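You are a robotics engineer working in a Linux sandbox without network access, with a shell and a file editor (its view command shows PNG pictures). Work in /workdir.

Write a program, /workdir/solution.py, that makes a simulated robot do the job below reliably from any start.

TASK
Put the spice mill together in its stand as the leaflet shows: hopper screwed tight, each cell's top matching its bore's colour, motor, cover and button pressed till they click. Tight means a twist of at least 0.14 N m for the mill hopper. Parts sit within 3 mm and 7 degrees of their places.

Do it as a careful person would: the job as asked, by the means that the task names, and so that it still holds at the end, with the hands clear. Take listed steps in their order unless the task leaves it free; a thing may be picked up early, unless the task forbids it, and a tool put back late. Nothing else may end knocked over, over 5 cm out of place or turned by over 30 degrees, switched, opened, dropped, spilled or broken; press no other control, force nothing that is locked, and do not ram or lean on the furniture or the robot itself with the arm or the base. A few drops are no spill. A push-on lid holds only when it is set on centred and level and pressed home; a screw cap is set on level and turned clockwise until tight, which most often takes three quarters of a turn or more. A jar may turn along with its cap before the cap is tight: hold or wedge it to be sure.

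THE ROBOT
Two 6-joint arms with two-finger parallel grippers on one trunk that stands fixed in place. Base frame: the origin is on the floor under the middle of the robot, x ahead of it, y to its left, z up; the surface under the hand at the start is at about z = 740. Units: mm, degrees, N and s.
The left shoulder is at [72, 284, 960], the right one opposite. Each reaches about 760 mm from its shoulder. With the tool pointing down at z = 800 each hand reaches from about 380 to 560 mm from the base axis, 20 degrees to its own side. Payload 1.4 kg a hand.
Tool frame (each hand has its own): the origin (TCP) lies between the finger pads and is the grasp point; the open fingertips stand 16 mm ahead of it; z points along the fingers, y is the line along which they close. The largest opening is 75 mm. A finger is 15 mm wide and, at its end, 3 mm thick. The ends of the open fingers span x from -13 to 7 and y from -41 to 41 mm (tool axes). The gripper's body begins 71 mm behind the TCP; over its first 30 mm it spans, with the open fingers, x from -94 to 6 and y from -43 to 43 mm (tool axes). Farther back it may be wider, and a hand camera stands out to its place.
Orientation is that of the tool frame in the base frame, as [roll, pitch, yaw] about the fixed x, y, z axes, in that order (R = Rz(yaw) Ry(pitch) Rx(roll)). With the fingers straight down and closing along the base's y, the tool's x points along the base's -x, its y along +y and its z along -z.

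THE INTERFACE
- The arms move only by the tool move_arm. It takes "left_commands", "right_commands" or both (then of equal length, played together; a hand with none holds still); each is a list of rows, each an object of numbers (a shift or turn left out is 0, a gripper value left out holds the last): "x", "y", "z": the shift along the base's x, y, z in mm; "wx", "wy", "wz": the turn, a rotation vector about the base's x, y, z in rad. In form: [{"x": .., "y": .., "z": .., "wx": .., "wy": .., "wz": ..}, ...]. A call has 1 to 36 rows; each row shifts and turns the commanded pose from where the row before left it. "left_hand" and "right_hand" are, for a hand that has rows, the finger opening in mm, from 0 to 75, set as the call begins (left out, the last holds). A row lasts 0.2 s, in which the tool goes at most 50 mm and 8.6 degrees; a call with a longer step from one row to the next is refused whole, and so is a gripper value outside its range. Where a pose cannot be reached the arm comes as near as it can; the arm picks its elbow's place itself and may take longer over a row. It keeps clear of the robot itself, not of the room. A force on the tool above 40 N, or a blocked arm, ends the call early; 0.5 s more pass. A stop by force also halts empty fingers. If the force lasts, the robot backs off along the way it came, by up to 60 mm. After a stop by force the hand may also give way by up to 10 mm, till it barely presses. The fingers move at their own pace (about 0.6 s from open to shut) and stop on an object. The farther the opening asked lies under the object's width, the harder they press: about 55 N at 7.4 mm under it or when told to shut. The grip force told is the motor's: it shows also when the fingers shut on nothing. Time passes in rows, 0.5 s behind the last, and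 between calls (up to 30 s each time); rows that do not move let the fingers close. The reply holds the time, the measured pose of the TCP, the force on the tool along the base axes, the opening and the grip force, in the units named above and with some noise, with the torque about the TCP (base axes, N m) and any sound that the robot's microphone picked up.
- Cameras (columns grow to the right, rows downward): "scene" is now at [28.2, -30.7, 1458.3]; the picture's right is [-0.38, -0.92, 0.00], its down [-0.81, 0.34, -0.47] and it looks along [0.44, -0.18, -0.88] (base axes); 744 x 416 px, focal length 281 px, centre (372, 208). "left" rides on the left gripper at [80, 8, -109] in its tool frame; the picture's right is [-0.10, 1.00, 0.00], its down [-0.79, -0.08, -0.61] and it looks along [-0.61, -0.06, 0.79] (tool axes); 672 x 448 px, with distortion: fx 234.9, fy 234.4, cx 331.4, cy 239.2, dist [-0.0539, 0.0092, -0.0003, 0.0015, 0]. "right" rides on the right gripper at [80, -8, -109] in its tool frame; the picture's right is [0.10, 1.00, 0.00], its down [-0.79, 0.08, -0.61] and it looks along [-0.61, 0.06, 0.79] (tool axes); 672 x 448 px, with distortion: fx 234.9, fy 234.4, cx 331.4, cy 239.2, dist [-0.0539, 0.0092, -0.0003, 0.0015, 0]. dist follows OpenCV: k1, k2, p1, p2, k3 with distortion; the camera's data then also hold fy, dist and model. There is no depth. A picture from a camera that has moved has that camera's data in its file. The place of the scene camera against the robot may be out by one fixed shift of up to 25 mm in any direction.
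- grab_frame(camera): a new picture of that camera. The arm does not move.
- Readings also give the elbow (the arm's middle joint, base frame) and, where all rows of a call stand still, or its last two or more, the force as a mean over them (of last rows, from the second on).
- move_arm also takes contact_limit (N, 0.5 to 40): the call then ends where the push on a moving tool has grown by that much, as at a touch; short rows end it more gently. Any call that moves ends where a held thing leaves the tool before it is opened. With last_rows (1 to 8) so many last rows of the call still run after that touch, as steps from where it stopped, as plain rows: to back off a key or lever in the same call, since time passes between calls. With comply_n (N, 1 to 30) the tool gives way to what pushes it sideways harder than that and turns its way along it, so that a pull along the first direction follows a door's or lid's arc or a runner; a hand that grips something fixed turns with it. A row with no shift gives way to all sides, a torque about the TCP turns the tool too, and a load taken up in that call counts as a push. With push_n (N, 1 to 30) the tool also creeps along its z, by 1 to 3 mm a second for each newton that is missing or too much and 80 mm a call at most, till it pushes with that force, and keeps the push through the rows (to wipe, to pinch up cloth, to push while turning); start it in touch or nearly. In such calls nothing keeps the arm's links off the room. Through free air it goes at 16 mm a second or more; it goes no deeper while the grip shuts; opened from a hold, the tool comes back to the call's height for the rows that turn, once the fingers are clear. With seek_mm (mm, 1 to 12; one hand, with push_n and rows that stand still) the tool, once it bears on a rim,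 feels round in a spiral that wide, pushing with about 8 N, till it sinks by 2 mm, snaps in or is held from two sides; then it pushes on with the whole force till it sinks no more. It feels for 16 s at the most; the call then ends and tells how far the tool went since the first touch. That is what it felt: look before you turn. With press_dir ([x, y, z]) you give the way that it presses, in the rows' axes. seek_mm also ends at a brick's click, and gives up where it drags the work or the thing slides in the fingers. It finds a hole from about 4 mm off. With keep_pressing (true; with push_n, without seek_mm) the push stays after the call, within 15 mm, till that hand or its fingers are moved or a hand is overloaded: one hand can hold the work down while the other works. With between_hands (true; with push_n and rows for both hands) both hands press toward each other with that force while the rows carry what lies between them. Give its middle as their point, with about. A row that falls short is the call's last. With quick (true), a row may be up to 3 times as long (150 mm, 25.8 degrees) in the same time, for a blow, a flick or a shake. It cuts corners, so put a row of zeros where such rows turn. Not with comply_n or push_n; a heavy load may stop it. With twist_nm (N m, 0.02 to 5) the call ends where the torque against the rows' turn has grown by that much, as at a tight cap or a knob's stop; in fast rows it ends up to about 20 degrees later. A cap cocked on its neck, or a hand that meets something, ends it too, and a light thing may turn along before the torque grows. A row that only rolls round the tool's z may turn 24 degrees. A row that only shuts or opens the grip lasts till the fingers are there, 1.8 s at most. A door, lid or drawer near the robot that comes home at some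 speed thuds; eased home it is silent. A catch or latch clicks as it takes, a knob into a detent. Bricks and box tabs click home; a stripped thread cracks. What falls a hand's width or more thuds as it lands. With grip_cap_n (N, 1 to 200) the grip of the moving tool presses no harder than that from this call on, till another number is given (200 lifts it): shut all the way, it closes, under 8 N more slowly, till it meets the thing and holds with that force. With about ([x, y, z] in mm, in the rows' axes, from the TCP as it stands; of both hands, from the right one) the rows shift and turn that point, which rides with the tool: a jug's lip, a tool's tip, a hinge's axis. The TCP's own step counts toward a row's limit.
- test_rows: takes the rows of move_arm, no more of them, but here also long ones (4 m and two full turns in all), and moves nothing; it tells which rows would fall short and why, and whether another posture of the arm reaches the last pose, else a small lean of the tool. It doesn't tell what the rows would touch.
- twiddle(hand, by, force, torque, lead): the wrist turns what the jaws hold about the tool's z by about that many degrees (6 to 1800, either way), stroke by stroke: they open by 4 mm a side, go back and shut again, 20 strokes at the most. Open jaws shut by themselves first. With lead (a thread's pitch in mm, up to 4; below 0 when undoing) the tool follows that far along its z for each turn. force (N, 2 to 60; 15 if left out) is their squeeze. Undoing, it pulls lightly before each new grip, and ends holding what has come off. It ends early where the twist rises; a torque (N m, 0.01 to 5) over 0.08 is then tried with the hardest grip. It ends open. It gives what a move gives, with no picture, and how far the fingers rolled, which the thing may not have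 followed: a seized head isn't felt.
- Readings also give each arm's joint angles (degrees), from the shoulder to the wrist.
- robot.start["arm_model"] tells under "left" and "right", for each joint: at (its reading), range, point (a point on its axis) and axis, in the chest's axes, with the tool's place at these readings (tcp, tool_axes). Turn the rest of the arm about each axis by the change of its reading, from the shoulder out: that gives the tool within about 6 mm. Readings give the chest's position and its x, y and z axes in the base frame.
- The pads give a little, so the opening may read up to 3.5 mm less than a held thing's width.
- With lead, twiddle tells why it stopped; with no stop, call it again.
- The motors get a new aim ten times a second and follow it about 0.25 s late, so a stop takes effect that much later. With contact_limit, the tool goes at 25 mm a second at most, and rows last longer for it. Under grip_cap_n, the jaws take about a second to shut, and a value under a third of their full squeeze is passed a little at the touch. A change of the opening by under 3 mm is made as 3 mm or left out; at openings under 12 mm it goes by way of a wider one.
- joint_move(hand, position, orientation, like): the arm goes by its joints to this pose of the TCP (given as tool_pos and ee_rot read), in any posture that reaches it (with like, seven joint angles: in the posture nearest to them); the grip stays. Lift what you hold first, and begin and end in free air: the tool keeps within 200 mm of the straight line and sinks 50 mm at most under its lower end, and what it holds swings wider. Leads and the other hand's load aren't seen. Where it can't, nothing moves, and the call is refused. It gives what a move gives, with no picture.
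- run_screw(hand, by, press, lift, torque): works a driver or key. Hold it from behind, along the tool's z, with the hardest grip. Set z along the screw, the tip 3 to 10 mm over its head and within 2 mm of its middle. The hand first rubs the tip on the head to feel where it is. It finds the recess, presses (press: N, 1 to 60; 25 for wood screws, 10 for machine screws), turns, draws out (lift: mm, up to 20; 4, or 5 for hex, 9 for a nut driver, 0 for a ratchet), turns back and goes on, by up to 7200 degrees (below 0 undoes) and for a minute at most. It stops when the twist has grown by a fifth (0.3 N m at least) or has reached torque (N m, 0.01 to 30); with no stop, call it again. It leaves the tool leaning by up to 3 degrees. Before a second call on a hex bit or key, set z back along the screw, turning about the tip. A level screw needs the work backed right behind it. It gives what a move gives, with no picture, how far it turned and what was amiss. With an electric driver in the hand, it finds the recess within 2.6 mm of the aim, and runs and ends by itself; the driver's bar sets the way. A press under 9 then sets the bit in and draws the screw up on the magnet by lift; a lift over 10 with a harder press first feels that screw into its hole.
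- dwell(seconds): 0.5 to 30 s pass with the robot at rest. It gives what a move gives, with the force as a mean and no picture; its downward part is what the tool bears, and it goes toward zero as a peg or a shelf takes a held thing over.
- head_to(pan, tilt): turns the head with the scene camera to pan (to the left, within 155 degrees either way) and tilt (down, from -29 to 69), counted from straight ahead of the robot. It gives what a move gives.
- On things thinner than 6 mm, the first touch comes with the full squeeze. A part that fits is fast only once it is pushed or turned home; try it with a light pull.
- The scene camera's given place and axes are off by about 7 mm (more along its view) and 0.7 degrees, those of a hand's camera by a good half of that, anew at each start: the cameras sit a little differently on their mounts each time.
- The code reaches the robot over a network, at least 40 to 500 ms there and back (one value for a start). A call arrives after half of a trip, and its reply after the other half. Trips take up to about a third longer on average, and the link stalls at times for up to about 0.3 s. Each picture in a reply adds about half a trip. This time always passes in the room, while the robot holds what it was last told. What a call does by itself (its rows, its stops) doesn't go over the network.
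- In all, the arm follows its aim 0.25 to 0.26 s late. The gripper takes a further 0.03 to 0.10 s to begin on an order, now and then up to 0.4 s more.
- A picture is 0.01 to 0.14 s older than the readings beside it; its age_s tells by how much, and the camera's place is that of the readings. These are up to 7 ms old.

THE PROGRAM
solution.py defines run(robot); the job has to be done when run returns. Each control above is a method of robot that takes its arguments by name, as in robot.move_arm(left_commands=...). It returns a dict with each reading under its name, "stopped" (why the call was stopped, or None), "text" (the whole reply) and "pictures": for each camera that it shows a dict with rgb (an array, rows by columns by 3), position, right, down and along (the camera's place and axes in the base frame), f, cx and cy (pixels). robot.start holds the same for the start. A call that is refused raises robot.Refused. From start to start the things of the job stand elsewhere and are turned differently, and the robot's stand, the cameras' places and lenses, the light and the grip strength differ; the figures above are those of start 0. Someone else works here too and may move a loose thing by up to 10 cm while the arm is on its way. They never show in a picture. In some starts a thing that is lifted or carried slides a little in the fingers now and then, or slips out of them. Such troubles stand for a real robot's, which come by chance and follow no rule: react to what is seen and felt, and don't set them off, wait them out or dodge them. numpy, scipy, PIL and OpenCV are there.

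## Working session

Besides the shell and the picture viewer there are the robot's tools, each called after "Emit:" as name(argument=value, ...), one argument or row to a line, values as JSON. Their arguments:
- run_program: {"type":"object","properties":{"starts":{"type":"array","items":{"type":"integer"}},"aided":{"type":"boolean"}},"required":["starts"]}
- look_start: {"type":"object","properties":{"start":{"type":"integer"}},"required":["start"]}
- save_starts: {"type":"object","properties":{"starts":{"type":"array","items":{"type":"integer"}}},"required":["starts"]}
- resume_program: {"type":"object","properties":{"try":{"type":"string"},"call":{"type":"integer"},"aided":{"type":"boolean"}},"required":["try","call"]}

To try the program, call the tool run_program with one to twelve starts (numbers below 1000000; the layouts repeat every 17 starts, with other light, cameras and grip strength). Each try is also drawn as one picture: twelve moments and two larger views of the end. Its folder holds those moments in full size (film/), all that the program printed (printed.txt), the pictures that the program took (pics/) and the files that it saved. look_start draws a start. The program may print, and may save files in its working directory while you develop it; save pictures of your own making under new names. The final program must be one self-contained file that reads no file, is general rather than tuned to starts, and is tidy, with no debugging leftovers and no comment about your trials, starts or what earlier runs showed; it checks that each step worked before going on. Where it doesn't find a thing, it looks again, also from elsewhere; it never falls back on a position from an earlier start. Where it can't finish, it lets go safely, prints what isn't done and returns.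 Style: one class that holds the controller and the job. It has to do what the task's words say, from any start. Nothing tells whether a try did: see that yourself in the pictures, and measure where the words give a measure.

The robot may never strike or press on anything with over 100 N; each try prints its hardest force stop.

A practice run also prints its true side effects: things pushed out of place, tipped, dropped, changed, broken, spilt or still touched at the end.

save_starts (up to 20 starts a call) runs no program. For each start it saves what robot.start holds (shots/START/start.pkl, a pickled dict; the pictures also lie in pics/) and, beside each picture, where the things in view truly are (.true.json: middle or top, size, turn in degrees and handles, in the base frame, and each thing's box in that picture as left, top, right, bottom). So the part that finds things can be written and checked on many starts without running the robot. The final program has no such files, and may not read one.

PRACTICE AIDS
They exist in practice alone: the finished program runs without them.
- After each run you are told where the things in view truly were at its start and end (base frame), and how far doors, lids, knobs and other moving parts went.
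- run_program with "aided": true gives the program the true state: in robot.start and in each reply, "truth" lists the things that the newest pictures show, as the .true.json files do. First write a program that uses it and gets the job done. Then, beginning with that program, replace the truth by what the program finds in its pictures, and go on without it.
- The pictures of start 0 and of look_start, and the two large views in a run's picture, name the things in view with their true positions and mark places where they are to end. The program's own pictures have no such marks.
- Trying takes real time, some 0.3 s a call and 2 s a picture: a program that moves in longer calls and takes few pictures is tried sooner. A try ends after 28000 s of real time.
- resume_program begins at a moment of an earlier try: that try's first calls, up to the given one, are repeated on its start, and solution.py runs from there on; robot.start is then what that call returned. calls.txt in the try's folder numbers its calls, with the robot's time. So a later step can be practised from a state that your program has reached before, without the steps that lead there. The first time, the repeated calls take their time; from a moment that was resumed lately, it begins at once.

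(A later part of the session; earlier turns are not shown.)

```bash
cd /workdir && ls && wc -l src/*.py devjob.py && cat mk.sh && ls runs | tail -20
```

```text
base.py
cal.py
cal2.py
calf.py
cals.py
dev.py
devjob.py
ds.py
exp.py
kin.py
lg.sh
lib.py
lq.sh
ls.py
ls.sh
mk.sh
mont.py
old
ov.py
pics
runs
sh.py
shots
solution.py
src
start0
tmp
   148 src/a_geo.py
   346 src/b_vis.py
   275 src/c_find.py
   143 src/d_plan.py
   995 src/e_job.py
    87 devjob.py
  1994 total
#!/bin/bash
# mk.sh ['extra python']: development build
cd /workdir; cat src/[a-e]_*.py devjob.py > solution.py; echo "$1" >> solution.py; python -m pyflakes solution.py 2>/dev/null | grep -v "imported but unused"; python -c "import ast;ast.parse(open('solution.py').read())"
041_start11
041_start12
041_start13
041_start14
041_start15
041_start16
041_start2
041_start3
041_start4
041_start7
042_start12
042_start13
042_start15
042_start2
043_start1
043_start12
043_start13
043_start15
043_start2
043_start6
```

```bash
cd /workdir && cat src/a_*.py src/b_*.py
```

```text
from types import SimpleNamespace

import cv2
import numpy as np
from scipy import ndimage
from scipy.spatial.transform import Rotation

HANDS = ("left", "right")
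TABLE = 740.0
UP = np.array([0.0, 0.0, 1.0])
inv = np.linalg.inv
norm = np.linalg.norm


# ---------------------------------------------------------------- frames (4 x 4, mm and degrees)

def frame(position=(0, 0, 0), axes=np.eye(3)):
    result = np.eye(4)
    result[:3, :3], result[:3, 3] = axes, position
    return result


def shift(x=0.0, y=0.0, z=0.0):
    return frame((x, y, z))


def turn(x=0.0, y=0.0, z=0.0):
    """The turn given by a rotation vector."""
    return frame(axes=cv2.Rodrigues(np.radians([float(x), float(y), float(z)]))[0])


def euler(position, angles):
    return frame(position, Rotation.from_euler("xyz", angles, degrees=True).as_matrix())


def apply(pose, points):
    """Points carried by a pose, or by each of a stack of poses."""
    turned = np.asarray(points, float) @ np.swapaxes(pose[..., :3, :3], -1, -2)
    return turned + (pose[:3, 3] if pose.ndim == 2 else pose[..., None, :3, 3])


def unit(vectors):
    return vectors / np.maximum(norm(vectors, axis=-1, keepdims=True), 1e-9)


def offset(start, end):
    """Shift and rotation vector that lead from one pose to another, in base axes."""
    rotation = Rotation.from_matrix(end[:3, :3] @ start[:3, :3].T)
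    return np.r_[end[:3, 3] - start[:3, 3], rotation.as_rotvec(degrees=True)]


def moved(pose, step, pivot=None):
    """A pose shifted by step[:3] and turned by step[3:] about its origin or a pivot."""
    spin, result = Rotation.from_rotvec(step[..., 3:], degrees=True).as_matrix(), np.array(pose)
    result[..., :3, :3] = spin @ pose[..., :3, :3]
    result[..., :3, 3] += step[..., :3]
    if pivot is not None:
        result[:3, 3] += (spin - np.eye(3)) @ (pose[:3, 3] - pivot)
    return result


def swing(start, end):
    """The shortest rotation vector from one direction to another."""
    across = np.cross(start, end)
    return unit(across) * np.degrees(np.arctan2(norm(across), start @ end))


def angle(one, other):
    return np.degrees(np.arctan2(norm(np.cross(one, other)), one @ other))


def heading(vector):
    return np.degrees(np.arctan2(vector[1], vector[0]))


def pointing(position, yaw=0.0, pitch=0.0, roll=0.0):
    """A tool pose with the fingers down, leaning by pitch towards the direction yaw."""
    return frame(position) @ turn(z=yaw) @ turn(y=180 - pitch) @ turn(z=roll)


# ---------------------------------------------------------------- the arms

MIRROR = {"right": np.eye(4), "left": np.diag([1.0, -1, 1, 1])}
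SHOULDER = np.array([60.0, -300, 960])
LINKS = (((0, 0, 0), 2), ((20, 0, 0), 1), ((0, 0, 264), 1), ((-60, 0, 245), 1), ((0, 0, 74), 0), ((0, 35.35, 0), 1))
FLANGE = shift(44, 130.95, 0) @ turn(x=-90)
LOWEST = np.array([-148, -88, 20, -88, 2, -118])
HIGHEST = np.array([173, 118, 175, 88, 178, 118])


def chain(hand, joints):
    """The frames of the six joints and of the tool, for a set of joint angles or a stack of them."""
    joints = np.radians(joints)
    pose, frames = frame(SHOULDER), []
    for index, (link, axis) in enumerate(LINKS):
        step, one, other = np.tile(frame(link), (*joints.shape[:-1], 1, 1)), (axis + 1) % 3, (axis + 2) % 3
        step[..., one, one] = step[..., other, other] = np.cos(joints[..., index])
        step[..., other, one], step[..., one, other] = np.sin(joints[..., index]), -np.sin(joints[..., index])
        pose = pose @ step
        frames.append(pose)
    return MIRROR[hand] @ np.stack(frames + [pose @ FLANGE], -3) @ MIRROR[hand]


def tool_at(hand, joints):
    return chain(hand, joints)[..., -1, :, :]


def joints_for(hand, tool):
    """Joint angles for a tool pose or a stack of them; the elbow is past its limit where the arm is too short."""
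    tool = MIRROR[hand] @ tool @ MIRROR[hand] @ inv(FLANGE)
    axes = tool[..., :3, :3]
    x, y, z = np.moveaxis(tool[..., :3, 3] - 35.35 * axes[..., 1] - SHOULDER, -1, 0)
    base = np.arctan2(y, x)
    cos, sin = np.cos(base), np.sin(base)
    ahead = cos * axes[..., 0, 1] + sin * axes[..., 1, 1]
    side = cos[..., None] * axes[..., 1, :] - sin[..., None] * axes[..., 0, :]
    slope = np.arctan2(ahead, axes[..., 2, 1])
    r, z = np.hypot(x, y) - 20 - 74 * np.sin(slope), z - 74 * np.cos(slope)
    fore = np.hypot(60, 245)
    stretch = (r * r + z * z - 264 ** 2 - fore ** 2) / (2 * 264 * fore)
    bend = np.arccos(np.clip(stretch, -1, 1))
    upper = np.arctan2(r, z) - np.arctan2(fore * np.sin(bend), 264 + fore * np.cos(bend))
    elbow = bend + np.arctan2(60, 245) - np.clip(stretch - 1, 0, 0.3)
    wrist = (slope - upper - elbow + np.pi) % (2 * np.pi) - np.pi
    return np.degrees(np.stack([base, upper, elbow, wrist, np.arccos(np.clip(side[..., 1], -1, 1)),
                                np.arctan2(side[..., 0], -side[..., 2])], -1))


def slack(hand, tool):
    """Degrees left to the nearest joint limit; negative out of reach."""
    joints = joints_for(hand, tool)
    return np.minimum(joints - LOWEST, HIGHEST - joints).min(-1)


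def jacobian(hand, tool):
    """How the tool shifts and turns for each degree of each joint."""
    frames = chain(hand, joints_for(hand, tool))
    axes = np.stack([frames[..., index, :3, axis] for index, (_, axis) in enumerate(LINKS)], -2)
    levers = frames[..., 6:, :3, 3] - frames[..., :6, :3, 3]
    return np.swapaxes(np.concatenate([np.radians(np.cross(axes, levers)), axes], -1), -1, -2)


def error_map(hand, tool):
    """The error of a read tool pose per unit of six joint offsets and of six local shifts and turns."""
    usual = jacobian(hand, MIRROR[hand] @ pointing((430, -50, 800), 35) @ MIRROR[hand])
    by_joints = jacobian(hand, tool) - usual * np.repeat([1, 0], 3)[:, None]
    return np.concatenate([by_joints, np.broadcast_to(np.eye(6), by_joints.shape)], -1)


# ---------------------------------------------------------------- the parts

COLOURS = {
    "table": (105, 130, 105), "black": (34, 37, 33), "grey": (74, 78, 77), "white": (195, 200, 182),
    "red": (148, 48, 38), "orange": (190, 108, 50), "teal": (42, 68, 60), "steel": (135, 133, 117),
    "clear": (118, 133, 118), "quarters": (0, 0, 0), "pale": (105, 106, 97), "maroon": (75, 26, 20),
    "wood": (112, 90, 59), "mirror": (0, 0, 0), "dull": (76, 89, 70), "shine": (180, 182, 165),
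    "inside": (86, 78, 67),
}
MATERIAL = {name: index for index, name in enumerate(COLOURS)}
PALETTE = np.array(list(COLOURS.values()), float)
VAGUE = [MATERIAL[name] for name in ("table", "steel", "dull", "shine", "clear")]

# Turned outlines: radius, height and the material from there to the next point.
PROFILES = {
    "stand": [(0, 0, "grey"), (49.6, 0, "grey"), (50.1, 1.5, "grey"), (46.3, 22, "grey"), (28.5, 22, "black"),
              (26, 8, "grey"), (0, 8, "grey")],
    "foot": [(0, 0, "steel"), (25.5, 0, "mirror"), (25.5, 36, "steel"), (21.7, 36, "black"), (21.6, 44, "black"),
             (19.5, 44, "black"), (19.4, 36.2, "inside"), (15.5, 6, "inside"), (0, 6, "inside")],
    "cone": [(0, 0, "white"), (15, 0, "white"), (15, 5, "white"), (5.7, 20.2, "white"), (3, 20.2, "steel"),
             (3, 44, "orange"), (6, 44, "orange"), (6, 63, "orange"), (4.7, 66, "orange"), (0, 66, "orange")],
    "hopper": [(21.9, 40, "clear"), (25, 40, "clear"), (25, 5.7, "teal"), (25, 0, "teal")],
    "motor": [(0, 0, "black"), (20, 0, "black"), (21, 6.8, "black"), (24.6, 6.8, "black"), (24.6, 10.8, "black"),
              (22, 10.8, "black"), (22, 23.9, "quarters"), (22, 58, "quarters"), (0, 58, "quarters")],
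    "cell": [(0, 0, "steel"), (4.8, 0, "white"), (7, 0, "white"), (7, 34.5, "red"), (7, 49, "red"),
             (2.2, 49, "steel"), (2.2, 50, "steel"), (0, 50, "steel")],
    "cover": [(0, 72, "black"), (23.5, 72, "black"), (23.5, 0, "mirror"), (25.5, 0, "mirror"), (25.5, 73.7, "mirror"),
              (3.9, 73.7, "black"), (3.9, 82, "black"), (0, 82, "black")],
    "button": [(0, 0, "black"), (12, 0, "black"), (12, 13.6, "black"), (0, 14, "black")],
}
OUTLINES = {name: np.array([point[:2] for point in points], float) for name, points in PROFILES.items()}
SKINS = {name: np.array([MATERIAL[point[2]] for point in points]) for name, points in PROFILES.items()}
RADIUS = {name: outline[:, 0].max() for name, outline in OUTLINES.items()}
HEIGHT = {name: outline[:, 1].max() for name, outline in OUTLINES.items()}
BULK = {**HEIGHT, "cover": 73.7}                # heights without the cover's thin stub
SLOPE = {"cone": 0.155, "motor": 0.055}         # of the axis, when the part lies on its side
BORE_RADIUS = 7.8
BORES = 11.9 * np.array([[1, 0], [-1, 0], [0, 1], [0, -1]])     # in the motor's frame: two red, two white


def kind(name):
    return name.rstrip("0123456789")


def middle(name, pose):
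    return apply(pose, [0, 0, HEIGHT[kind(name)] / 2])


def lower_end(name, pose):
    return apply(pose, [0, 0, HEIGHT[kind(name)] * (pose[2, 2] < 0)])


def lying(pose):
    return abs(pose[2, 2]) < 0.7


def lowest(name, pose):
    """The height of a part's lowest point."""
    radii, heights = OUTLINES[kind(name)].T
    return pose[2, 3] + (heights * pose[2, 2] - radii * norm(pose[:2, 2])).min()


def settled(name, pose):
    """How a part that is let go in about this pose comes to rest on the table."""
    axis = pose[:3, 2]
    rest = unit(axis * [1, 1, 0]) - SLOPE.get(name, 0) * UP if lying(pose) else np.sign(axis[2]) * UP
    pose = moved(pose, np.r_[0, 0, 0, swing(axis, rest)], middle(name, pose))
    return shift(z=TABLE - lowest(name, pose)) @ pose


def rims(name):
    """Points round the cylinder that holds a part, in its frame."""
    radius, height = RADIUS[kind(name)], HEIGHT[kind(name)]
    return np.array([(radius * np.cos(a), radius * np.sin(a), z) for a in np.arange(12) * np.pi / 6
                     for z in (0, height / 2, height)])


def cast(bodies, eye, rays):
    """Distance and material of the first surface on each ray; bodies are (name, pose) pairs."""
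    nearest, material = np.full(len(rays), np.inf), np.zeros(len(rays), int)
    for name, pose in bodies:
        origin, along = apply(inv(pose), eye), rays @ pose[:3, :3]
        (r0, z0), (r1, z1) = OUTLINES[name][:-1].T, OUTLINES[name][1:].T
        z1 = z1 + 1e-3 * (z1 == z0)
        slope = (r1 - r0) / (z1 - z0)
        radius, growth = r0 + slope * (origin[2] - z0), slope * along[:, 2:]
        a = (along[:, :2] ** 2).sum(1)[:, None] - growth ** 2
        b = (along[:, :2] @ origin[:2])[:, None] - radius * growth
        with np.errstate(all="ignore"):
            root = np.sqrt(b * b - a * (origin[:2] @ origin[:2] - radius ** 2))
            reach = np.stack([(-b - root) / a, (root - b) / a])
            share = (origin[2] + reach * along[:, 2:] - z0) / (z1 - z0)
            reach = np.where((share >= 0) & (share <= 1) & (reach > 0), reach, np.inf).min(0)
        first = np.flatnonzero(reach.min(1) < nearest)
        nearest[first], piece, along = reach[first].min(1), reach[first].argmin(1), along[first]
        skin, spot = SKINS[name][piece], origin[:2] + nearest[first, None] * along[:, :2]
        if name in ("foot", "cover"):
            normal = unit(np.c_[unit(spot), -slope[piece]])
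            mirrored = (along - 2 * (along * normal).sum(1)[:, None] * normal) @ pose[2, :3]
            shades = np.array([MATERIAL[shade] for shade in ("dull", "steel", "shine")])
            skin = np.where(skin == MATERIAL["mirror"], shades[np.digitize(mirrored, [-0.2, 0.65])], skin)
        if name == "motor":
            red = abs(spot[:, 0]) > abs(spot[:, 1])
            bore = norm(spot[:, None] - BORES, axis=2).min(1) < BORE_RADIUS
            shades = np.array([MATERIAL[shade] for shade in ("white", "red", "pale", "maroon")])
            skin = np.where(skin == MATERIAL["quarters"], shades[red + 2 * bore], skin)
        material[first] = skin
    return nearest, material


def wire(name, eye, pitch):
    """Points and tangents, about pitch apart, on a part's rims and on its silhouette as seen from eye."""
    points, tangents = [], []

    def ring(radius, height, centre=(0, 0)):
        angles = np.linspace(0, 2 * np.pi, int(np.clip(2 * np.pi * radius / pitch, 6, 90)), endpoint=False)
        points.append(np.c_[centre + radius * np.c_[np.cos(angles), np.sin(angles)], np.full(len(angles), height)])
        tangents.append(np.c_[-np.sin(angles), np.cos(angles), 0 * angles])

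    def line(bearing, low, high):
        ends = np.array([[r * np.cos(bearing), r * np.sin(bearing), z] for r, z in (low, high)])
        count = int(min(norm(ends[1] - ends[0]) / pitch, 30))
        points.append(ends[0] + (np.arange(count)[:, None] + 0.5) / max(count, 1) * (ends[1] - ends[0]))
        tangents.append(np.tile(unit(ends[1] - ends[0]), (count, 1)))

    outline, skin = OUTLINES[name], SKINS[name]
    for radius, height in outline[outline[:, 0] > 0]:
        ring(radius, height)
    for low, high in zip(outline, outline[1:]):
        if high[1] - low[1] > 2:
            touch = (low[0] + (high[0] - low[0]) / (high[1] - low[1]) * (eye[2] - low[1])) / max(norm(eye[:2]), 1e-6)
            for side in (-1, 1) if abs(touch) < 1 else ():
                line(np.arctan2(eye[1], eye[0]) + side * np.arccos(touch), low, high)
    if name == "motor":
        for quarter, centre in enumerate(BORES):
            ring(BORE_RADIUS, HEIGHT[name], centre)
            line((quarter + 0.5) * np.pi / 2, outline[-3], outline[-2])
            line((quarter + 0.5) * np.pi / 2, (11, HEIGHT[name]), outline[-2])
    return np.vstack(points), np.vstack(tangents)


# ---------------------------------------------------------------- pictures

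FINGER = np.array([[-47.1, 1.8, -31.7], [-5.9, -0.2, 15.45], [6.8, 0, 16.1], [6.46, 2.86, 16.26],
                   [6.6, 7.5, -10.55], [6.9, 23.9, -50.6], [8, 26, -62], [-75, 3, -62]])
PALM = np.array([[x, y, z] for x in (-94, 8) for y in (-46, 46) for z in (-62, -75)], float)


def finger(gap, side):
    return (FINGER + [0, gap / 2, 0]) * [1, side, 1]


def camera_pose(picture):
    axes = np.c_[picture["right"], picture["down"], picture["along"]]
    return frame(picture["position"], Rotation.from_matrix(axes).as_matrix())


def make_view(picture, pose):
    """A picture with its camera's pose, ready for matching."""
    rgb = np.asarray(picture["rgb"], np.float32)
    rgb = rgb * np.float32(115 / np.clip(np.median(rgb.mean(2)), 50, 160))
    blind = np.pad(np.zeros(np.subtract(rgb.shape[:2], 6), np.uint8), 3, constant_values=1)
    return SimpleNamespace(
        pose=pose, eye=pose[:3, 3], rgb=rgb, sharp=cv2.GaussianBlur(rgb, (0, 0), 0.7), blind=blind,
        focal=np.array([picture["f"], picture.get("fy", picture["f"])]), size=np.array(rgb.shape[1::-1]),
        centre=np.array([picture["cx"], picture["cy"]]), lens=np.array(picture.get("dist", np.zeros(5)), float))


def project(view, points):
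    local = (points - view.eye) @ view.pose[:3, :3]
    x, y = np.moveaxis(local[..., :2] / np.maximum(local[..., 2:], 5), -1, 0)
    k1, k2, p1, p2, _ = view.lens
    r = np.minimum(x * x + y * y, 6)
    gain = 1 + k1 * r + k2 * r * r
    bent = np.stack([x * gain + 2 * p1 * x * y + p2 * (r + 2 * x * x),
                     y * gain + 2 * p2 * x * y + p1 * (r + 2 * y * y)], -1)
    return view.centre + view.focal * bent


def rays_through(view, pixels):
    flat = ((np.reshape(pixels, (-1, 1, 2)) - view.centre) / view.focal).astype(float)
    flat = cv2.undistortPoints(flat, np.eye(3), view.lens)[:, 0]
    return unit(np.c_[flat, np.ones(len(flat))]) @ view.pose[:3, :3].T


def indices(view, pixels):
    """Row and column indices of pixels, kept inside the picture."""
    whole = np.clip(np.rint(pixels), 0, view.size - 1).astype(int)
    return whole[..., 1], whole[..., 0]


def sees(view, points):
    return (view.blind[indices(view, project(view, points))] == 0) & ((points - view.eye) @ view.pose[:3, 2] > 20)


def hide(view, points, margin=2):
    """Mark the convex hull of points as not to be used."""
    hull = cv2.convexHull(np.rint(np.clip(project(view, points), -2000, 2000)).astype(np.int32))
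    cv2.fillConvexPoly(view.blind, hull, 1)
    cv2.polylines(view.blind, [hull], True, 1, 2 * margin)


def edge_normals(view, points, tangents):
    pixels = project(view, points)
    return pixels, unit(project(view, points + 0.05 * tangents) - pixels)[:, ::-1] * [-1, 1]


def visible_edges(view, bodies, others=(), spacing=3.0):
    """Visible edge points of bodies, their pixels and normals, and the colour step expected across each."""
    points, tangents = [], []
    for name, pose in bodies:
        eye = apply(inv(pose), view.eye)
        spots, ways = wire(name, eye, spacing * norm(eye - [0, 0, HEIGHT[name] / 2]) / view.focal[0])
        points.append(apply(pose, spots))
        tangents.append(ways @ pose[:3, :3].T)
    points, tangents, scene = np.vstack(points), np.vstack(tangents), [*bodies, *others]
    sight = points - view.eye
    shown = sees(view, points) & (cast(scene, view.eye, unit(sight))[0] > norm(sight, axis=1) - 0.7)
    points = points[shown]
    pixels, normals = edge_normals(view, points, tangents[shown])
    if not len(points):
        return points, pixels, normals, points
    before, after = (cast(scene, view.eye, rays_through(view, pixels + side * normals))[1] for side in (-1.2, 1.2))
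    step = PALETTE[after] - PALETTE[before]
    step[np.isin(before, VAGUE) & np.isin(after, VAGUE)] = 0
    return points, pixels, normals, step


def response(gradient, step):
    """How strongly colour gradients answer to the steps expected there."""
    size = np.sqrt((gradient ** 2).sum(-1))
    return np.where(step.any(-1), np.maximum((gradient * unit(step)).sum(-1), 0.25 * size), 0.7 * size)


def nearest_edges(view, pixels, normals, step, span):
    """For each point, the offset along its normal to the likeliest edge, and that edge's strength (0 to 1)."""
    offsets = np.arange(-np.ceil(2 * span) - 1, np.ceil(2 * span) + 1.1, 0.5)
    spots = (pixels[:, None] + normals[:, None] * offsets[:, None]).astype(np.float32)
    colours = cv2.remap(view.sharp, spots[..., 0], spots[..., 1], cv2.INTER_CUBIC, None, cv2.BORDER_REPLICATE)
    rise = response(colours[:, 2:] - colours[:, :-2], step[:, None])
    left, middle, right = rise[:, :-2], rise[:, 1:-1], rise[:, 2:]
    strength = middle ** 2 / (middle ** 2 + 8 ** 2) * (middle >= left) * (middle > right)
    place = offsets[2:-2] + 0.25 * np.clip((left - right) / np.minimum(left - 2 * middle + right, -1e-6), -1, 1)
    best = np.arange(len(pixels)), (strength * np.exp(-0.5 * (place / span) ** 2)).argmax(1)
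    return place[best], strength[best]


def likely_shifts(view, points, normals, step, shifts, count):
    """The few well separated shifts of edge points that fit the picture best."""
    soft = cv2.GaussianBlur(view.rgb, (0, 0), 1.3)
    across, down = (cv2.Sobel(soft, cv2.CV_32F, *order) / 8 for order in ((1, 0), (0, 1)))
    some = slice(None, None, len(points) // 150 + 1)
    points, normals, step = points[some], normals[some].astype(np.float32), step[some].astype(np.float32)
    weight, scores = np.where(step.any(1), 1, 0.6), []
    for part in np.array_split(shifts, len(shifts) // 2000 + 1):
        at = indices(view, project(view, points + part[:, None]))
        rise = response(across[at] * normals[:, :1] + down[at] * normals[:, 1:], step)
        scores.append(np.where(view.blind[at], 0.3, rise / (rise + 7)) @ weight)
    scores, best = np.concatenate(scores), []
    spots = points.mean(0) + shifts
    size = np.ptp(project(view, points), axis=0).max() / 2
    places = np.c_[project(view, spots), 2 * size * np.log(norm(spots - view.eye, axis=1))]
    for _ in range(count):
        best.append(shifts[scores.argmax()])
        scores[norm(places - places[scores.argmax()], axis=1) < 4] = -1
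    return best


def shift_grid(view, point, spread):
    """Shifts of a point that cover a position covariance in steps of about two pixels."""
    distance = norm(point - view.eye)
    sight = (point - view.eye) / distance
    side = unit(np.cross(view.pose[:3, 1], sight))
    axes, steps = np.array([side, np.cross(sight, side), sight]), distance / view.focal[0] * np.array([2, 2, 10])
    counts = np.minimum(2.7 * np.sqrt(np.diag(axes @ spread @ axes.T)) / steps, 40).astype(int)
    shifts = np.stack(np.meshgrid(*(np.arange(-n, n + 1) for n in counts)), -1).reshape(-1, 3) * steps @ axes
    wider = spread + axes.T @ np.diag(steps ** 2 / 16) @ axes
    return shifts[((shifts @ inv(wider)) * shifts).sum(1) < 8]


def edge_slopes(view, points, normals, pivot):
    """How edge points move along their normals as their body shifts and turns about a pivot."""
    pixels = project(view, points)
    slope = np.stack([((project(view, points + 0.01 * axis) - pixels) * normals).sum(1) for axis in np.eye(3)], 1)
    return 100 * np.c_[slope, np.radians(np.cross(points - pivot, slope))]


def refine(view, group, start, guess, pivot, prior, others, spans):
    """Pull a group of parts from a start onto the nearest edges: pose, match (0 to 1), merit, covariance."""
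    pose, local = start, apply(inv(guess), pivot)
    for span in spans:
        points, pixels, normals, step = visible_edges(view, [(name, pose @ place) for name, place in group], others)
        if len(points) < 10:
            return pose, 0.0, -1.0, inv(prior)
        miss, strength = nearest_edges(view, pixels, normals, step, span)
        slopes, trust = edge_slopes(view, points, normals, apply(pose, local)), np.where(step.any(1), 1, 0.5)
        gone = offset(guess @ frame(local), pose @ frame(local))
        noise, change = max(0.45 * span, 0.4), np.zeros(6)
        for _ in range(4):
            rest = miss - slopes @ change
            weight = strength * trust / (noise ** 2 + rest ** 2) / 2
            information = slopes.T * weight @ slopes + prior
            change = np.linalg.solve(information, slopes.T @ (weight * miss) - prior @ gone)
        pose = moved(pose, change, apply(pose, local))
    match = (strength * np.exp(-0.5 * (rest / 0.8) ** 2)) @ trust / trust.sum()
    return pose, match, match - 0.004 * gone @ prior @ gone, inv(information)


def fit(view, group, guess, spread, others=(), tries=6):
    """The pose of a rigid group of (name, pose in the group) near a guess, whose covariance is spread."""
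    pivot = np.mean([apply(guess @ place, [0, 0, HEIGHT[name] / 2]) for name, place in group], 0)
    points, _, normals, step = visible_edges(view, [(name, guess @ place) for name, place in group], others)
    if len(points) < 10:
        return guess, 0.0, spread
    prior = inv(spread)
    starts = likely_shifts(view, points, normals, step, shift_grid(view, pivot, spread[:3, :3]), tries)
    fits = [refine(view, group, frame(start) @ guess, guess, pivot, prior, others, (3, 2, 1.5, 1))
            for start in starts]
    best = max(fits, key=lambda result: result[2])[0]
    pose, match, _, spread = refine(view, group, best, guess, pivot, prior, others, (1, 0.8))
    return pose, match, spread


def calibrate(view, gap):
    """The pose of a hand's camera in its tool frame, from the outline of the fingers."""
    points, tangents = [], []
    for side in (-1, 1):
        corners = finger(gap, side)
        for low, high, count in zip(corners, corners[1:], (16, 3, 1, 8, 14)):
            points.append(low + np.linspace(0.1, 1, count + 2)[1:-1, None] * (high - low))
            tangents.append(np.tile(unit(high - low), (count, 1)))
    points, tangents = np.vstack(points), np.vstack(tangents)
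    axes, step = view.pose[:3, :3], np.zeros_like(points)
    spread = axes @ np.diag([4.0, 4, 8]) ** 2 @ axes.T
    shifts = np.vstack([shift_grid(view, points.mean(0), spread) + axes @ [x, y, z]
                        for x in (0, 0.6) for y in (0, 0.6) for z in (-2, 0, 2)])
    error = likely_shifts(view, points, edge_normals(view, points, tangents)[1], step, shifts, 1)[0]
    for span in (1.5, 1, 1, 0.8):
        pixels, normals = edge_normals(view, points + error, tangents)
        miss, strength = nearest_edges(view, pixels, normals, step, span)
        slopes = edge_slopes(view, points + error, normals, view.eye)[:, :3]
        weight = strength / (0.15 * span ** 2 + miss ** 2)
        error = error + np.linalg.solve(slopes.T * weight @ slopes + inv(spread), slopes.T @ (weight * miss))
    return frame(-error) @ view.pose, np.mean(strength * np.exp(-0.5 * miss ** 2))
```

```bash
cd /workdir && cat src/c_*.py src/d_*.py
```

```text
# ---------------------------------------------------------------- finding things anywhere on the table

TONES = np.array([[0.17, 0.17, 0.17], [-1.75, 3.5, -1.75], [0.75, 0, -0.75]], np.float32)  # light, green, warm
MERIT = {"motor": 0.62, "stand": 0.58, "button": 0.7, "cell": 0.58, "cone": 0.55, "foot": 0.66, "hopper": 0.53,
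         "cover": 0.62}                         # the least that counts as found
MATCH = 0.36                                    # the least share of a part's edges that has to be seen from close by
TILE = 150
GRID = np.stack(np.mgrid[100:860:10, -850:660:10, TABLE:TABLE + 400:10], -1)
REST = 8                                        # height of a cell's underside on its wooden rest


def tones(rgb):
    return np.log(np.asarray(rgb, np.float32) + 15) @ TONES.T


def tamed(difference):
    """A difference of tones as its direction and its size, neither of which grows past a bound."""
    size = (difference ** 2).sum(-1, keepdims=True)
    return np.dstack([difference / np.sqrt(size + 0.25), 1.3 * size / (size + 0.06)]).astype(np.float32)


def contrast(view):
    """How each pixel differs in tone from the bare table around it, and which pixels show bare table."""
    tone = tones(view.sharp)
    bare = (tone[..., 1] > 0.4) & (view.blind == 0)
    usual = np.median(tone[bare], 0) if bare.any() else tones(COLOURS["table"])
    possible = (abs(tone - usual) < [0.5, 0.28, 0.25]).all(2) & (view.blind == 0)
    table, allowed = usual, np.array([0.35, 0.2, 0.15])
    for _ in range(3):
        weight = ndimage.binary_opening((abs(tone - table) < allowed).all(2) & possible, iterations=3)
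        weight = weight.astype(np.float32)[..., None]
        blurred = cv2.GaussianBlur(np.dstack([tone * weight, weight]), (0, 0), 12)
        table, allowed = (blurred[..., :3] + 1e-4 * usual) / (blurred[..., 3:] + 1e-4), np.array([0.15, 0.16, 0.12])
    return tamed(tone - table), (abs(tone - table) < allowed).all(2) & possible


def changes(before, after):
    """Which pixels differ between two views from the same place."""
    one, other = (tones(cv2.GaussianBlur(view.rgb, (0, 0), 1.2)) for view in (before, after))
    difference = other - one
    return norm(difference - np.median(difference, (0, 1)), axis=2) > 0.11


def standing(part):
    return [shift(z=TABLE) @ turn(z=yaw) for yaw in range(0, 180, 20 if part == "motor" else 180)]


def toppled(part):
    return [settled(part, turn(z=yaw) @ turn(y=90) @ shift(z=-HEIGHT[part] / 2)) for yaw in range(0, 360, 15)]


def attitudes(part):
    """The ways a part may rest at the table's origin as it is laid out."""
    if part == "cell":
        return [shift(z=REST) @ pose for pose in toppled(part)]
    return toppled(part) if part == "cover" else standing(part)


def upset(part):
    """The other ways it may rest there."""
    inverted = [shift(z=TABLE + HEIGHT[part]) @ turn(x=180)]
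    return inverted + standing(part) * (part in ("cell", "cover")) + toppled(part) * (part not in ("stand", "cover"))


def leaning(part):
    """Ways it may rest there against something else."""
    poses = [turn(z=yaw) @ turn(y=tilt) @ shift(z=-HEIGHT[part] / 2) for yaw in range(0, 360, 30)
             for tilt in ((70, 110) if HEIGHT[part] > 3 * RADIUS[part] else (25, 65, 115, 155))]
    return [shift(z=TABLE - lowest(part, pose)) @ pose for pose in poses]


def variants(name, pose):
    """The poses that are easily mistaken for this one: the motor in another spin, a lying part in another heading."""
    if name == "motor":
        return [pose @ turn(z=spin) for spin in range(0, 180, 20)]
    return [moved(pose, np.r_[0, 0, 0, 0, 0, yaw], middle(name, pose)) for yaw in (0, -9, 9, -18, 18)[:1 + 4 * lying(pose)]]


def end_for_end(name, pose):
    return pose @ shift(z=BULK[kind(name)]) @ turn(x=180)


def on_rest(name, pose):
    return kind(name) == "cell" and lying(pose) and 4 < middle(name, pose)[2] - TABLE - RADIUS["cell"] < 25


def render(view, bodies, margin):
    """The top left pixel of a patch round bodies, and the material seen at each half pixel of it."""
    corners = project(view, np.vstack([apply(pose, rims(name)) for name, pose in bodies]))
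    low, high = np.floor(corners.min(0)) - margin, np.ceil(corners.max(0)) + margin
    pixels = np.stack(np.meshgrid(*(np.arange(a - 0.25, b + 0.5, 0.5) for a, b in zip(low, high))), -1)
    return low.astype(int), cast(bodies, view.eye, rays_through(view, pixels))[1].reshape(pixels.shape[:2])


def similarity(window, usable, pattern, mask):
    """How alike a masked pattern and the usable pixels at each place of a window are (1 at best)."""
    def correlate(image, kernel):
        return cv2.matchTemplate(image, kernel, cv2.TM_CCORR)

    window, pattern = window * usable[..., None], pattern * mask[..., None]
    area = correlate(usable, mask) + 1
    seen = np.dstack([correlate(layer, mask) / area for layer in cv2.split(window)])
    drawn = np.dstack([correlate(usable, layer) / area for layer in cv2.split(pattern)])
    power = (correlate((window ** 2).sum(2), mask) + correlate(usable, (pattern ** 2).sum(2))) / area
    common = correlate(window, pattern) / area - (seen * drawn).sum(2)
    spread = power - (seen ** 2 + drawn ** 2).sum(2) + 2 * ((seen - drawn) ** 2).sum(2)
    return 2 * common / (spread + 0.01) * np.clip(1.25 * area / mask.sum(), 0, 1)


def likeness(view, difference, bodies, reach):
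    """How well bodies, shifted level by up to about reach, explain the tones: (0 to 1, shift) for the best few."""
    (name, pose), anchor = bodies[0], middle(*bodies[0])
    if (anchor - view.eye) @ view.pose[:3, 2] < 60 + HEIGHT[name] or angle(anchor - view.eye, view.pose[:3, 2]) > 65:
        return []
    pixel = project(view, anchor)
    span = int(abs(project(view, anchor + reach * np.eye(3)[:2]) - pixel).sum(0).max()) + 1
    corner, material = render(view, bodies, 4)
    colours, border, bonus = PALETTE[material].astype(np.float32), 7, 0
    if on_rest(name, pose):
        colours[material == 0], border, bonus = COLOURS["wood"], 5, 0.2
    pattern = tamed(tones(cv2.GaussianBlur(colours, (0, 0), 1.6)[::2, ::2]) - tones(COLOURS["table"]))
    mask = ndimage.binary_dilation(material > 0, iterations=border)[::2, ::2].astype(np.float32)
    left, top = corner - span
    cut = np.float32([[1, 0, -left], [0, 1, -top]]), np.add(mask.shape[::-1], 2 * span)
    usable = cv2.warpAffine(1 - view.blind, *cut).astype(np.float32)
    score = similarity(cv2.warpAffine(difference, *cut), usable, pattern, mask)
    peaks = np.argwhere((score == cv2.dilate(score, np.ones((5, 5)))) & (score > 0.1))
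    if not len(peaks):
        return []
    rays = rays_through(view, pixel + peaks[:, ::-1] - span)
    shifts = view.eye + rays * (anchor[2] - view.eye[2]) / rays[:, 2:] - anchor
    return sorted(zip(score[tuple(peaks.T)] + bonus, shifts), key=lambda peak: -peak[0])[:5]


def rated(view, group, score, pose):
    """A likeness joined with how well the edges fit there, and the pose at which they do."""
    pose, match, _ = fit(view, group, pose, np.diag([3, 3, 0.01, 0.01, 0.01, 5]) ** 2, tries=1)
    return 0.6 * score + 0.4 * match, pose


def search(view, difference, group, poses):
    """Where on the table a group of parts seems to be, in one of the given poses: (merit, pose) pairs."""
    name = group[0][0]

    def near(pose, reach):
        bodies = [(part, pose @ place) for part, place in group]
        return [(score, frame(way) @ pose) for score, way in likeness(view, difference, bodies, reach)]

    def distinct(hits, count):
        best = []
        for score, pose in sorted(hits, key=lambda hit: -hit[0]):
            if len(best) < count and all(norm(middle(name, pose) - middle(name, other)) > 22 for _, other in best):
                best.append((score, pose))
        return best

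    hits, best = [], []
    for spot in np.mgrid[240:700:TILE, -650:450:TILE, TABLE:TABLE + 1].reshape(3, -1).T:
        sight = spot - view.eye
        if 150 < norm(sight) < -3 * sight[2] and angle(sight, view.pose[:3, 2]) < 55:
            hits += [hit for pose in shift(*spot[:2]) @ np.array(poses) for hit in near(pose, TILE / 2)]
    for _, rough in distinct(hits, 10):
        best += [hit for pose in shift(*middle(name, rough)[:2]) @ np.array(poses) for hit in near(pose, 8)]
    return [rated(view, group, *hit) for hit in distinct(best, 7)]


def silhouette(view, name, pose, margin):
    """The pixels that a part covers, with a margin."""
    mask = np.zeros(view.blind.shape, np.uint8)
    hull = cv2.convexHull(np.rint(project(view, apply(pose, rims(name)))).astype(np.int32))
    cv2.fillConvexPoly(mask, hull, 1)
    return cv2.polylines(mask, [hull], True, 1, 2 * margin) > 0


def chart(view, difference, free):
    """From the pixels that show free table: the distance to foreign things in GRID, and the room on the table."""
    wood = tamed(tones([[COLOURS["wood"]]]) - tones(COLOURS["table"]))
    flat = ndimage.binary_dilation(ndimage.binary_opening(norm(difference - wood, axis=2) < 0.3), iterations=5)
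    taken = ndimage.binary_closing(ndimage.binary_opening(~free), iterations=2, border_value=1)
    at = indices(view, project(view, GRID))
    ground = ndimage.binary_opening(~taken[at][..., 0], iterations=3)
    table = np.zeros(ground.shape, np.uint8)
    cv2.fillConvexPoly(table, cv2.convexHull(np.argwhere(ground)[:, ::-1].astype(np.int32)), 1)
    raised = (taken & ~flat)[at] & ndimage.binary_erosion(table, iterations=2, border_value=0)[..., None]
    solid = np.logical_and.accumulate(raised & (GRID[..., 2] < TABLE + 200), 2)
    solid[-1] = True
    return ndimage.distance_transform_edt(~solid, 10) - 5, ndimage.distance_transform_edt(~taken[at][..., 0], 10) - 5


def socket_turned(view, pose):
    """Whether the button's socket, a dark spot on one of its faces, is seen to be where this pose does not have it."""
    sight = unit(apply(inv(pose), view.eye) - [0, 0, HEIGHT["button"] / 2])
    top, bearings = sight[2] > 0, np.arange(24) * np.pi / 12
    spots = [apply(pose, np.c_[radius * np.cos(bearings), radius * np.sin(bearings), np.full(24, top * 13.6)])
             for radius in (2, 8.5)]
    if abs(sight[2]) < 0.42 or not sees(view, spots[0]).all():
        return False
    inner, outer = (np.median(view.sharp[indices(view, project(view, ring))].mean(1)) for ring in spots)
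    return (inner < 0.82 * outer) == top


def other_attitude(view, part, guess, spread, others):
    """The pose of a fallen part if a close view shows that it rests otherwise than guessed, else None."""
    small = halved(view)
    difference = contrast(small)[0]

    def alike(pose, reach):
        return (likeness(small, difference, [(part, pose)], reach) or [(0.1, np.zeros(3))])[0]

    def trial(start, covariance):
        pose, match, _ = fit(view, [(part, np.eye(4))], start, covariance, others, 3)
        return match + alike(pose, 1)[0], pose

    def best_of(poses, doubt):
        hits = sorted(((*alike(pose, 20), pose) for pose in shift(*centre[:2]) @ np.array(poses)),
                      key=lambda hit: -hit[0])
        return max((trial(frame(way) @ pose, np.diag(doubt) ** 2) for rank, (_, way, pose) in enumerate(hits)
                    if rank < 7 or abs(pose[2, 2]) > 0.99), key=lambda result: result[0])

    merit, pose = trial(guess, spread)
    centre = middle(part, pose if merit > 0.9 else guess)
    options = [(merit + 0.06, pose), trial(end_for_end(part, pose), spread),
               best_of(attitudes(part) + upset(part), [5, 5, 3, 2, 2, 8])]
    if max(merit for merit, _ in options) < 1.15:
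        merit, pose = best_of(leaning(part), [5, 5, 3, 8, 8, 8])
        options.append((merit - 0.1, pose))
    pose = max(options, key=lambda option: option[0])[1]
    if part == "button":
        pose = end_for_end(part, pose) if pose[:3, 2] @ guess[:3, 2] < 0 else pose
        pose = end_for_end(part, pose) if socket_turned(view, pose) else pose
    return pose if angle(pose[:3, 2], guess[:3, 2]) > 12 else None


def fit_loose(view, part, guess, spread, others, rough, flips):
    """Like fit, for a part on the table, judged by its edges and its tones; also gives the guess that led there."""
    small = halved(view)
    difference = contrast(small)[0]

    def trial(start, origin, covariance):
        pose, match, left = fit(view, [(part, np.eye(4))], start, covariance, others)
        alike = likeness(small, difference, [(part, pose)], 1) if match > MATCH / 2 else []
        rating = (match + (alike[0][0] if alike else 0.1)) / 2
        merit = rating - norm(middle(part, pose) - middle(part, guess)) ** 2 / 20000
        return merit, pose, max(match, rating), left, origin

    origins = [guess, end_for_end(part, guess)][:1 + flips]
    starts = [start for origin in origins for start in variants(part, origin)] if rough else [guess]
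    best = max((trial(start, start, spread) for start in starts), key=lambda result: result[0])
    if rough and flips:
        flipped = trial(end_for_end(part, best[1]), end_for_end(part, best[4]), spread / 9)
        best = max(best, flipped, key=lambda result: result[0])
    return best[1:]


def fit_seated(view, part, seat, others):
    """The pose of a part that is seen on its seat or raised above it, else None."""
    if len(visible_edges(view, [(part, seat)], others)[0]) < 25:
        return None
    best, most = None, MATCH + 0.14 * (part == "cell")
    for rise, doubt in ((0, 1.2), (5, 3), (13, 3))[:3 if part == "cell" else 2]:
        spread = np.diag([0.7, 0.7, doubt, 1.5, 1.5, 7]) ** 2
        for guess in variants(part, shift(z=rise) @ seat):
            pose, match, _ = fit(view, [(part, np.eye(4))], guess, spread, others, 3)
            if match - 0.004 * rise > most and angle(pose[:3, 2], seat[:3, 2]) < 4 and pose[2, 3] > seat[2, 3] - 4:
                best, most = pose, match - 0.004 * rise
    return best


def halved(view):
    """A view at half its resolution."""
    small = {key: cv2.resize(getattr(view, key), None, fx=0.5, fy=0.5, interpolation=cv2.INTER_AREA)
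             for key in ("rgb", "sharp", "blind")}
    small.update(focal=view.focal / 2, centre=view.centre / 2 - 0.25, size=view.size // 2)
    return SimpleNamespace(**{**vars(view), **small})


# ---------------------------------------------------------------- bulk and grasps

# Balls (x, y, z, radius) that cover the links, each in the frame of its joint, and the gripper in the tool frame.
ARM = {1: np.array([[0, 0, 190, 50], [0, 0, 264, 50]]),
       2: np.array([[-15 * step, 0, 61 * step, 50] for step in (1, 2, 3, 4)]),
       3: np.array([[0, 0, 74, 45], [-45, 0, 74, 34], [-75, 0, 74, 34]]),
       4: np.array([[0, 35, 0, 45]])}
GRIPPER = np.array(
    [[x, y, -85, 21] for x in (-78, -44, -10) for y in (-28, 0, 28)]
    + [[-44, 0, z, 38] for z in (-120, -150)] + [[10, 0, -115, 15], [45, 0, -115, 15], [84, 0, -115, 21]], float)
ANCHOR = np.array([0.0, 0, 8])                  # the point between the pads that is put on a part's axis
WALL = 37                                       # radius of the middle of the stand's wall
GRIP_HEIGHT = {"stand": 18, "foot": 29, "cone": 51, "hopper": 23, "motor": 38, "cell": 43, "cover": 48, "button": 0}
WIDTH = {"stand": 22, "foot": 51, "cone": 12, "hopper": 50, "motor": 44.4, "cell": 14, "cover": 51, "button": 24}
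OPENING = {"stand": 38, "foot": 75, "cone": 40, "hopper": 75, "motor": 72, "cell": 30, "cover": 75, "button": 50}


def by_ends(place):
    """Whether a part with this pose in the tool frame has its ends to the pads."""
    return abs(place[1, 2]) > 0.7


def width(name, place):
    return (HEIGHT if by_ends(place) else WIDTH)[kind(name)]


def opening(name, place):
    return min(HEIGHT[kind(name)] + 22.0, 75.0) if by_ends(place) else float(OPENING[kind(name)])


def hand_balls(gap, load=None):
    """Balls (x, y, z, radius) in the tool frame that cover the hand and its load, a (name, pose) pair."""
    balls = [GRIPPER]
    for side in (-1, 1):
        back, heel, tip, edge, waist, knuckle, root, far = finger(gap, side)
        for ends in ((heel, back), (tip, edge), (edge, waist), (waist, knuckle), (back, far),
                     (heel + [0, 3 * side, 0], (root + far) / 2)):
            balls.append(np.c_[np.linspace(*ends, 5), np.zeros(5)])
    if load:
        balls.append(np.pad(apply(load[1], rims(load[0])), ((0, 0), (0, 1))))
    return np.vstack(balls)


def arm_balls(hand, joints, carried):
    """Centres and radii of balls that cover an arm and the balls it carries, for a stack of joint angles."""
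    frames = chain(hand, joints)
    sets = [*ARM.items(), (6, carried)]
    return (np.concatenate([apply(frames[:, link], balls[:, :3]) for link, balls in sets], 1),
            np.concatenate([balls[:, 3] for _, balls in sets]))


def distance_to_body(points):
    """Signed distance of points from the table and the robot's base plate, shoulders and neck."""
    x, y, z = np.moveaxis(points, -1, 0)
    return np.minimum.reduce([z - TABLE + 2, np.maximum(z - 858, x - 168), np.hypot(x, y) - 45,
                              np.maximum(np.hypot(x - SHOULDER[0], abs(y) + SHOULDER[1]) - 75, z - 1000)])


def distance_to(name, pose, points):
    """Signed distance of points from the cylinder round a part."""
    local = apply(inv(pose), points)
    out = np.hypot(local[..., 0], local[..., 1]) - RADIUS[kind(name)]
    over = np.maximum(-local[..., 2], local[..., 2] - BULK[kind(name)])
    return np.hypot(np.maximum(out, 0), np.maximum(over, 0)) + np.minimum(np.maximum(out, over), 0)


def backed(tool, distance):
    """The tool drawn back and up from a grasp, within the plane of its pads."""
    across, along = tool[..., :3, 1], tool[..., :3, 2]
    result = np.array(tool)
    result[..., :3, 3] += distance * unit(unit(UP - across * across[..., 2:]) - along)
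    return result


def grasp(name, pose, height, yaw, pitch, lean=0, side=0):
    """The tool pose that holds a part at a height on its axis, raised till the tips clear what it rests on."""
    part = kind(name)
    floor = TABLE + (12 if part == "stand" else REST + 1 if on_rest(name, pose) else 1)
    plane = frame(apply(pose, [0, 0, height])) @ turn(z=yaw) @ shift(y=side) @ turn(x=lean)
    tool = plane @ turn(y=180 - pitch) @ frame(-ANCHOR)
    tips = apply(tool, np.vstack([finger(OPENING[part], way)[:4] for way in (-1, 1)]))
    return frame(plane[:3, 2] * max(floor - tips[:, 2].min(), 0) / plane[2, 2]) @ tool


def grip_height(name, pose, end_up):
    """Where on its axis a part in a pose is held, if its top (end_up 1) or its bottom (-1) is to point up."""
    part = kind(name)
    height = GRIP_HEIGHT[part] if end_up > 0 else HEIGHT[part] - GRIP_HEIGHT[part]
    if lying(pose):
        return HEIGHT[part] / 2 if part == "button" or on_rest(name, pose) else height
    return height if pose[2, 2] * end_up > 0 else HEIGHT[part] - height


def attitude(pose, end_up):
    """0 if a part stands as it has to in the end, 1 if it lies, 2 if it stands on its head."""
    return 1 if lying(pose) else 0 if pose[2, 2] * end_up > 0 else 2


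def grasps(name, pose, end_up, slide):
    """Tool poses that would hold a part, slide mm off the usual spot on its axis, and what speaks against each."""
    part, yaw = kind(name), heading(pose[:3, 2])
    if on_rest(name, pose):
        ways = [(yaw + flip, pitch, 0, 0) for flip in (0, 180) for pitch in (0, 10, 20, 30)]
    elif lying(pose):
        ways = [(yaw + flip, pitch, lean, 0) for flip in (0, 180) for pitch in (-40, *range(-30, 41, 10), 45, 50)
                for lean in (range(-32, 33, 8) if RADIUS[part] > 10 and part != "cone" else (0,))]
    else:
        ways = [(yaw, pitch, 0, side) for yaw in range(0, 360, 10)
                for pitch in (-40, -20, 0, 10, 20, 30, 38, 45, 50, 55, 60)
                for side in ((-WALL, WALL) if part == "stand" else (0,))]
    return (np.array([grasp(name, pose, grip_height(name, pose, end_up) + slide, *way) for way in ways]),
            np.array([(pitch / 40) ** 2 + (lean / 20) ** 2 for _, pitch, lean, _ in ways]))


def end_grasps(name, pose):
    """Like grasps, with the pads on the ends of a lying part, by which it can only be moved to a better spot."""
    ways = [(heading(pose[:3, 2]) + side, pitch) for side in (-90, 90) for pitch in (-30, -15, 0, 15, 30, 38, 45, 50)]
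    return (np.array([grasp(name, pose, HEIGHT[kind(name)] / 2, *way) for way in ways]),
            np.array([(pitch / 40) ** 2 for _, pitch in ways]))


def landings(name, place):
    """Tool poses that set a part, held as place, down at the origin: one for each attitude that the hand can give it."""
    upright = 10 if by_ends(place) else np.degrees(np.arctan2(-place[0, 2], -place[2, 2]))
    balls, tools = hand_balls(opening(name, place)), []
    for exact in (upright + np.arange(4) * 90 + 180) % 360 - 180:
        if -56 < exact < 60:
            tool = pointing((0, 0, 0), 0, np.clip(exact, -42, 50))
            rise = -lowest(name, tool @ place)
            drop = max(1 - rise - (apply(tool, balls[:, :3])[:, 2] - balls[:, 3]).min(), 0)
            tools += [shift(*-middle(name, tool @ place)[:2], rise + drop) @ tool] * int(drop < 8)
    return tools


def squeezed(name, place):
    """A part's pose in the tool frame once the pads have centred it."""
    if kind(name) == "stand":
        return place
    centre, axis = middle(name, place), place[:3, 2]
    flat = unit(axis * ([0, 1, 0] if by_ends(place) else [1, 0, 1]))
    return moved(place, np.r_[0, -centre[1], 0, swing(axis, flat)], centre)
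```

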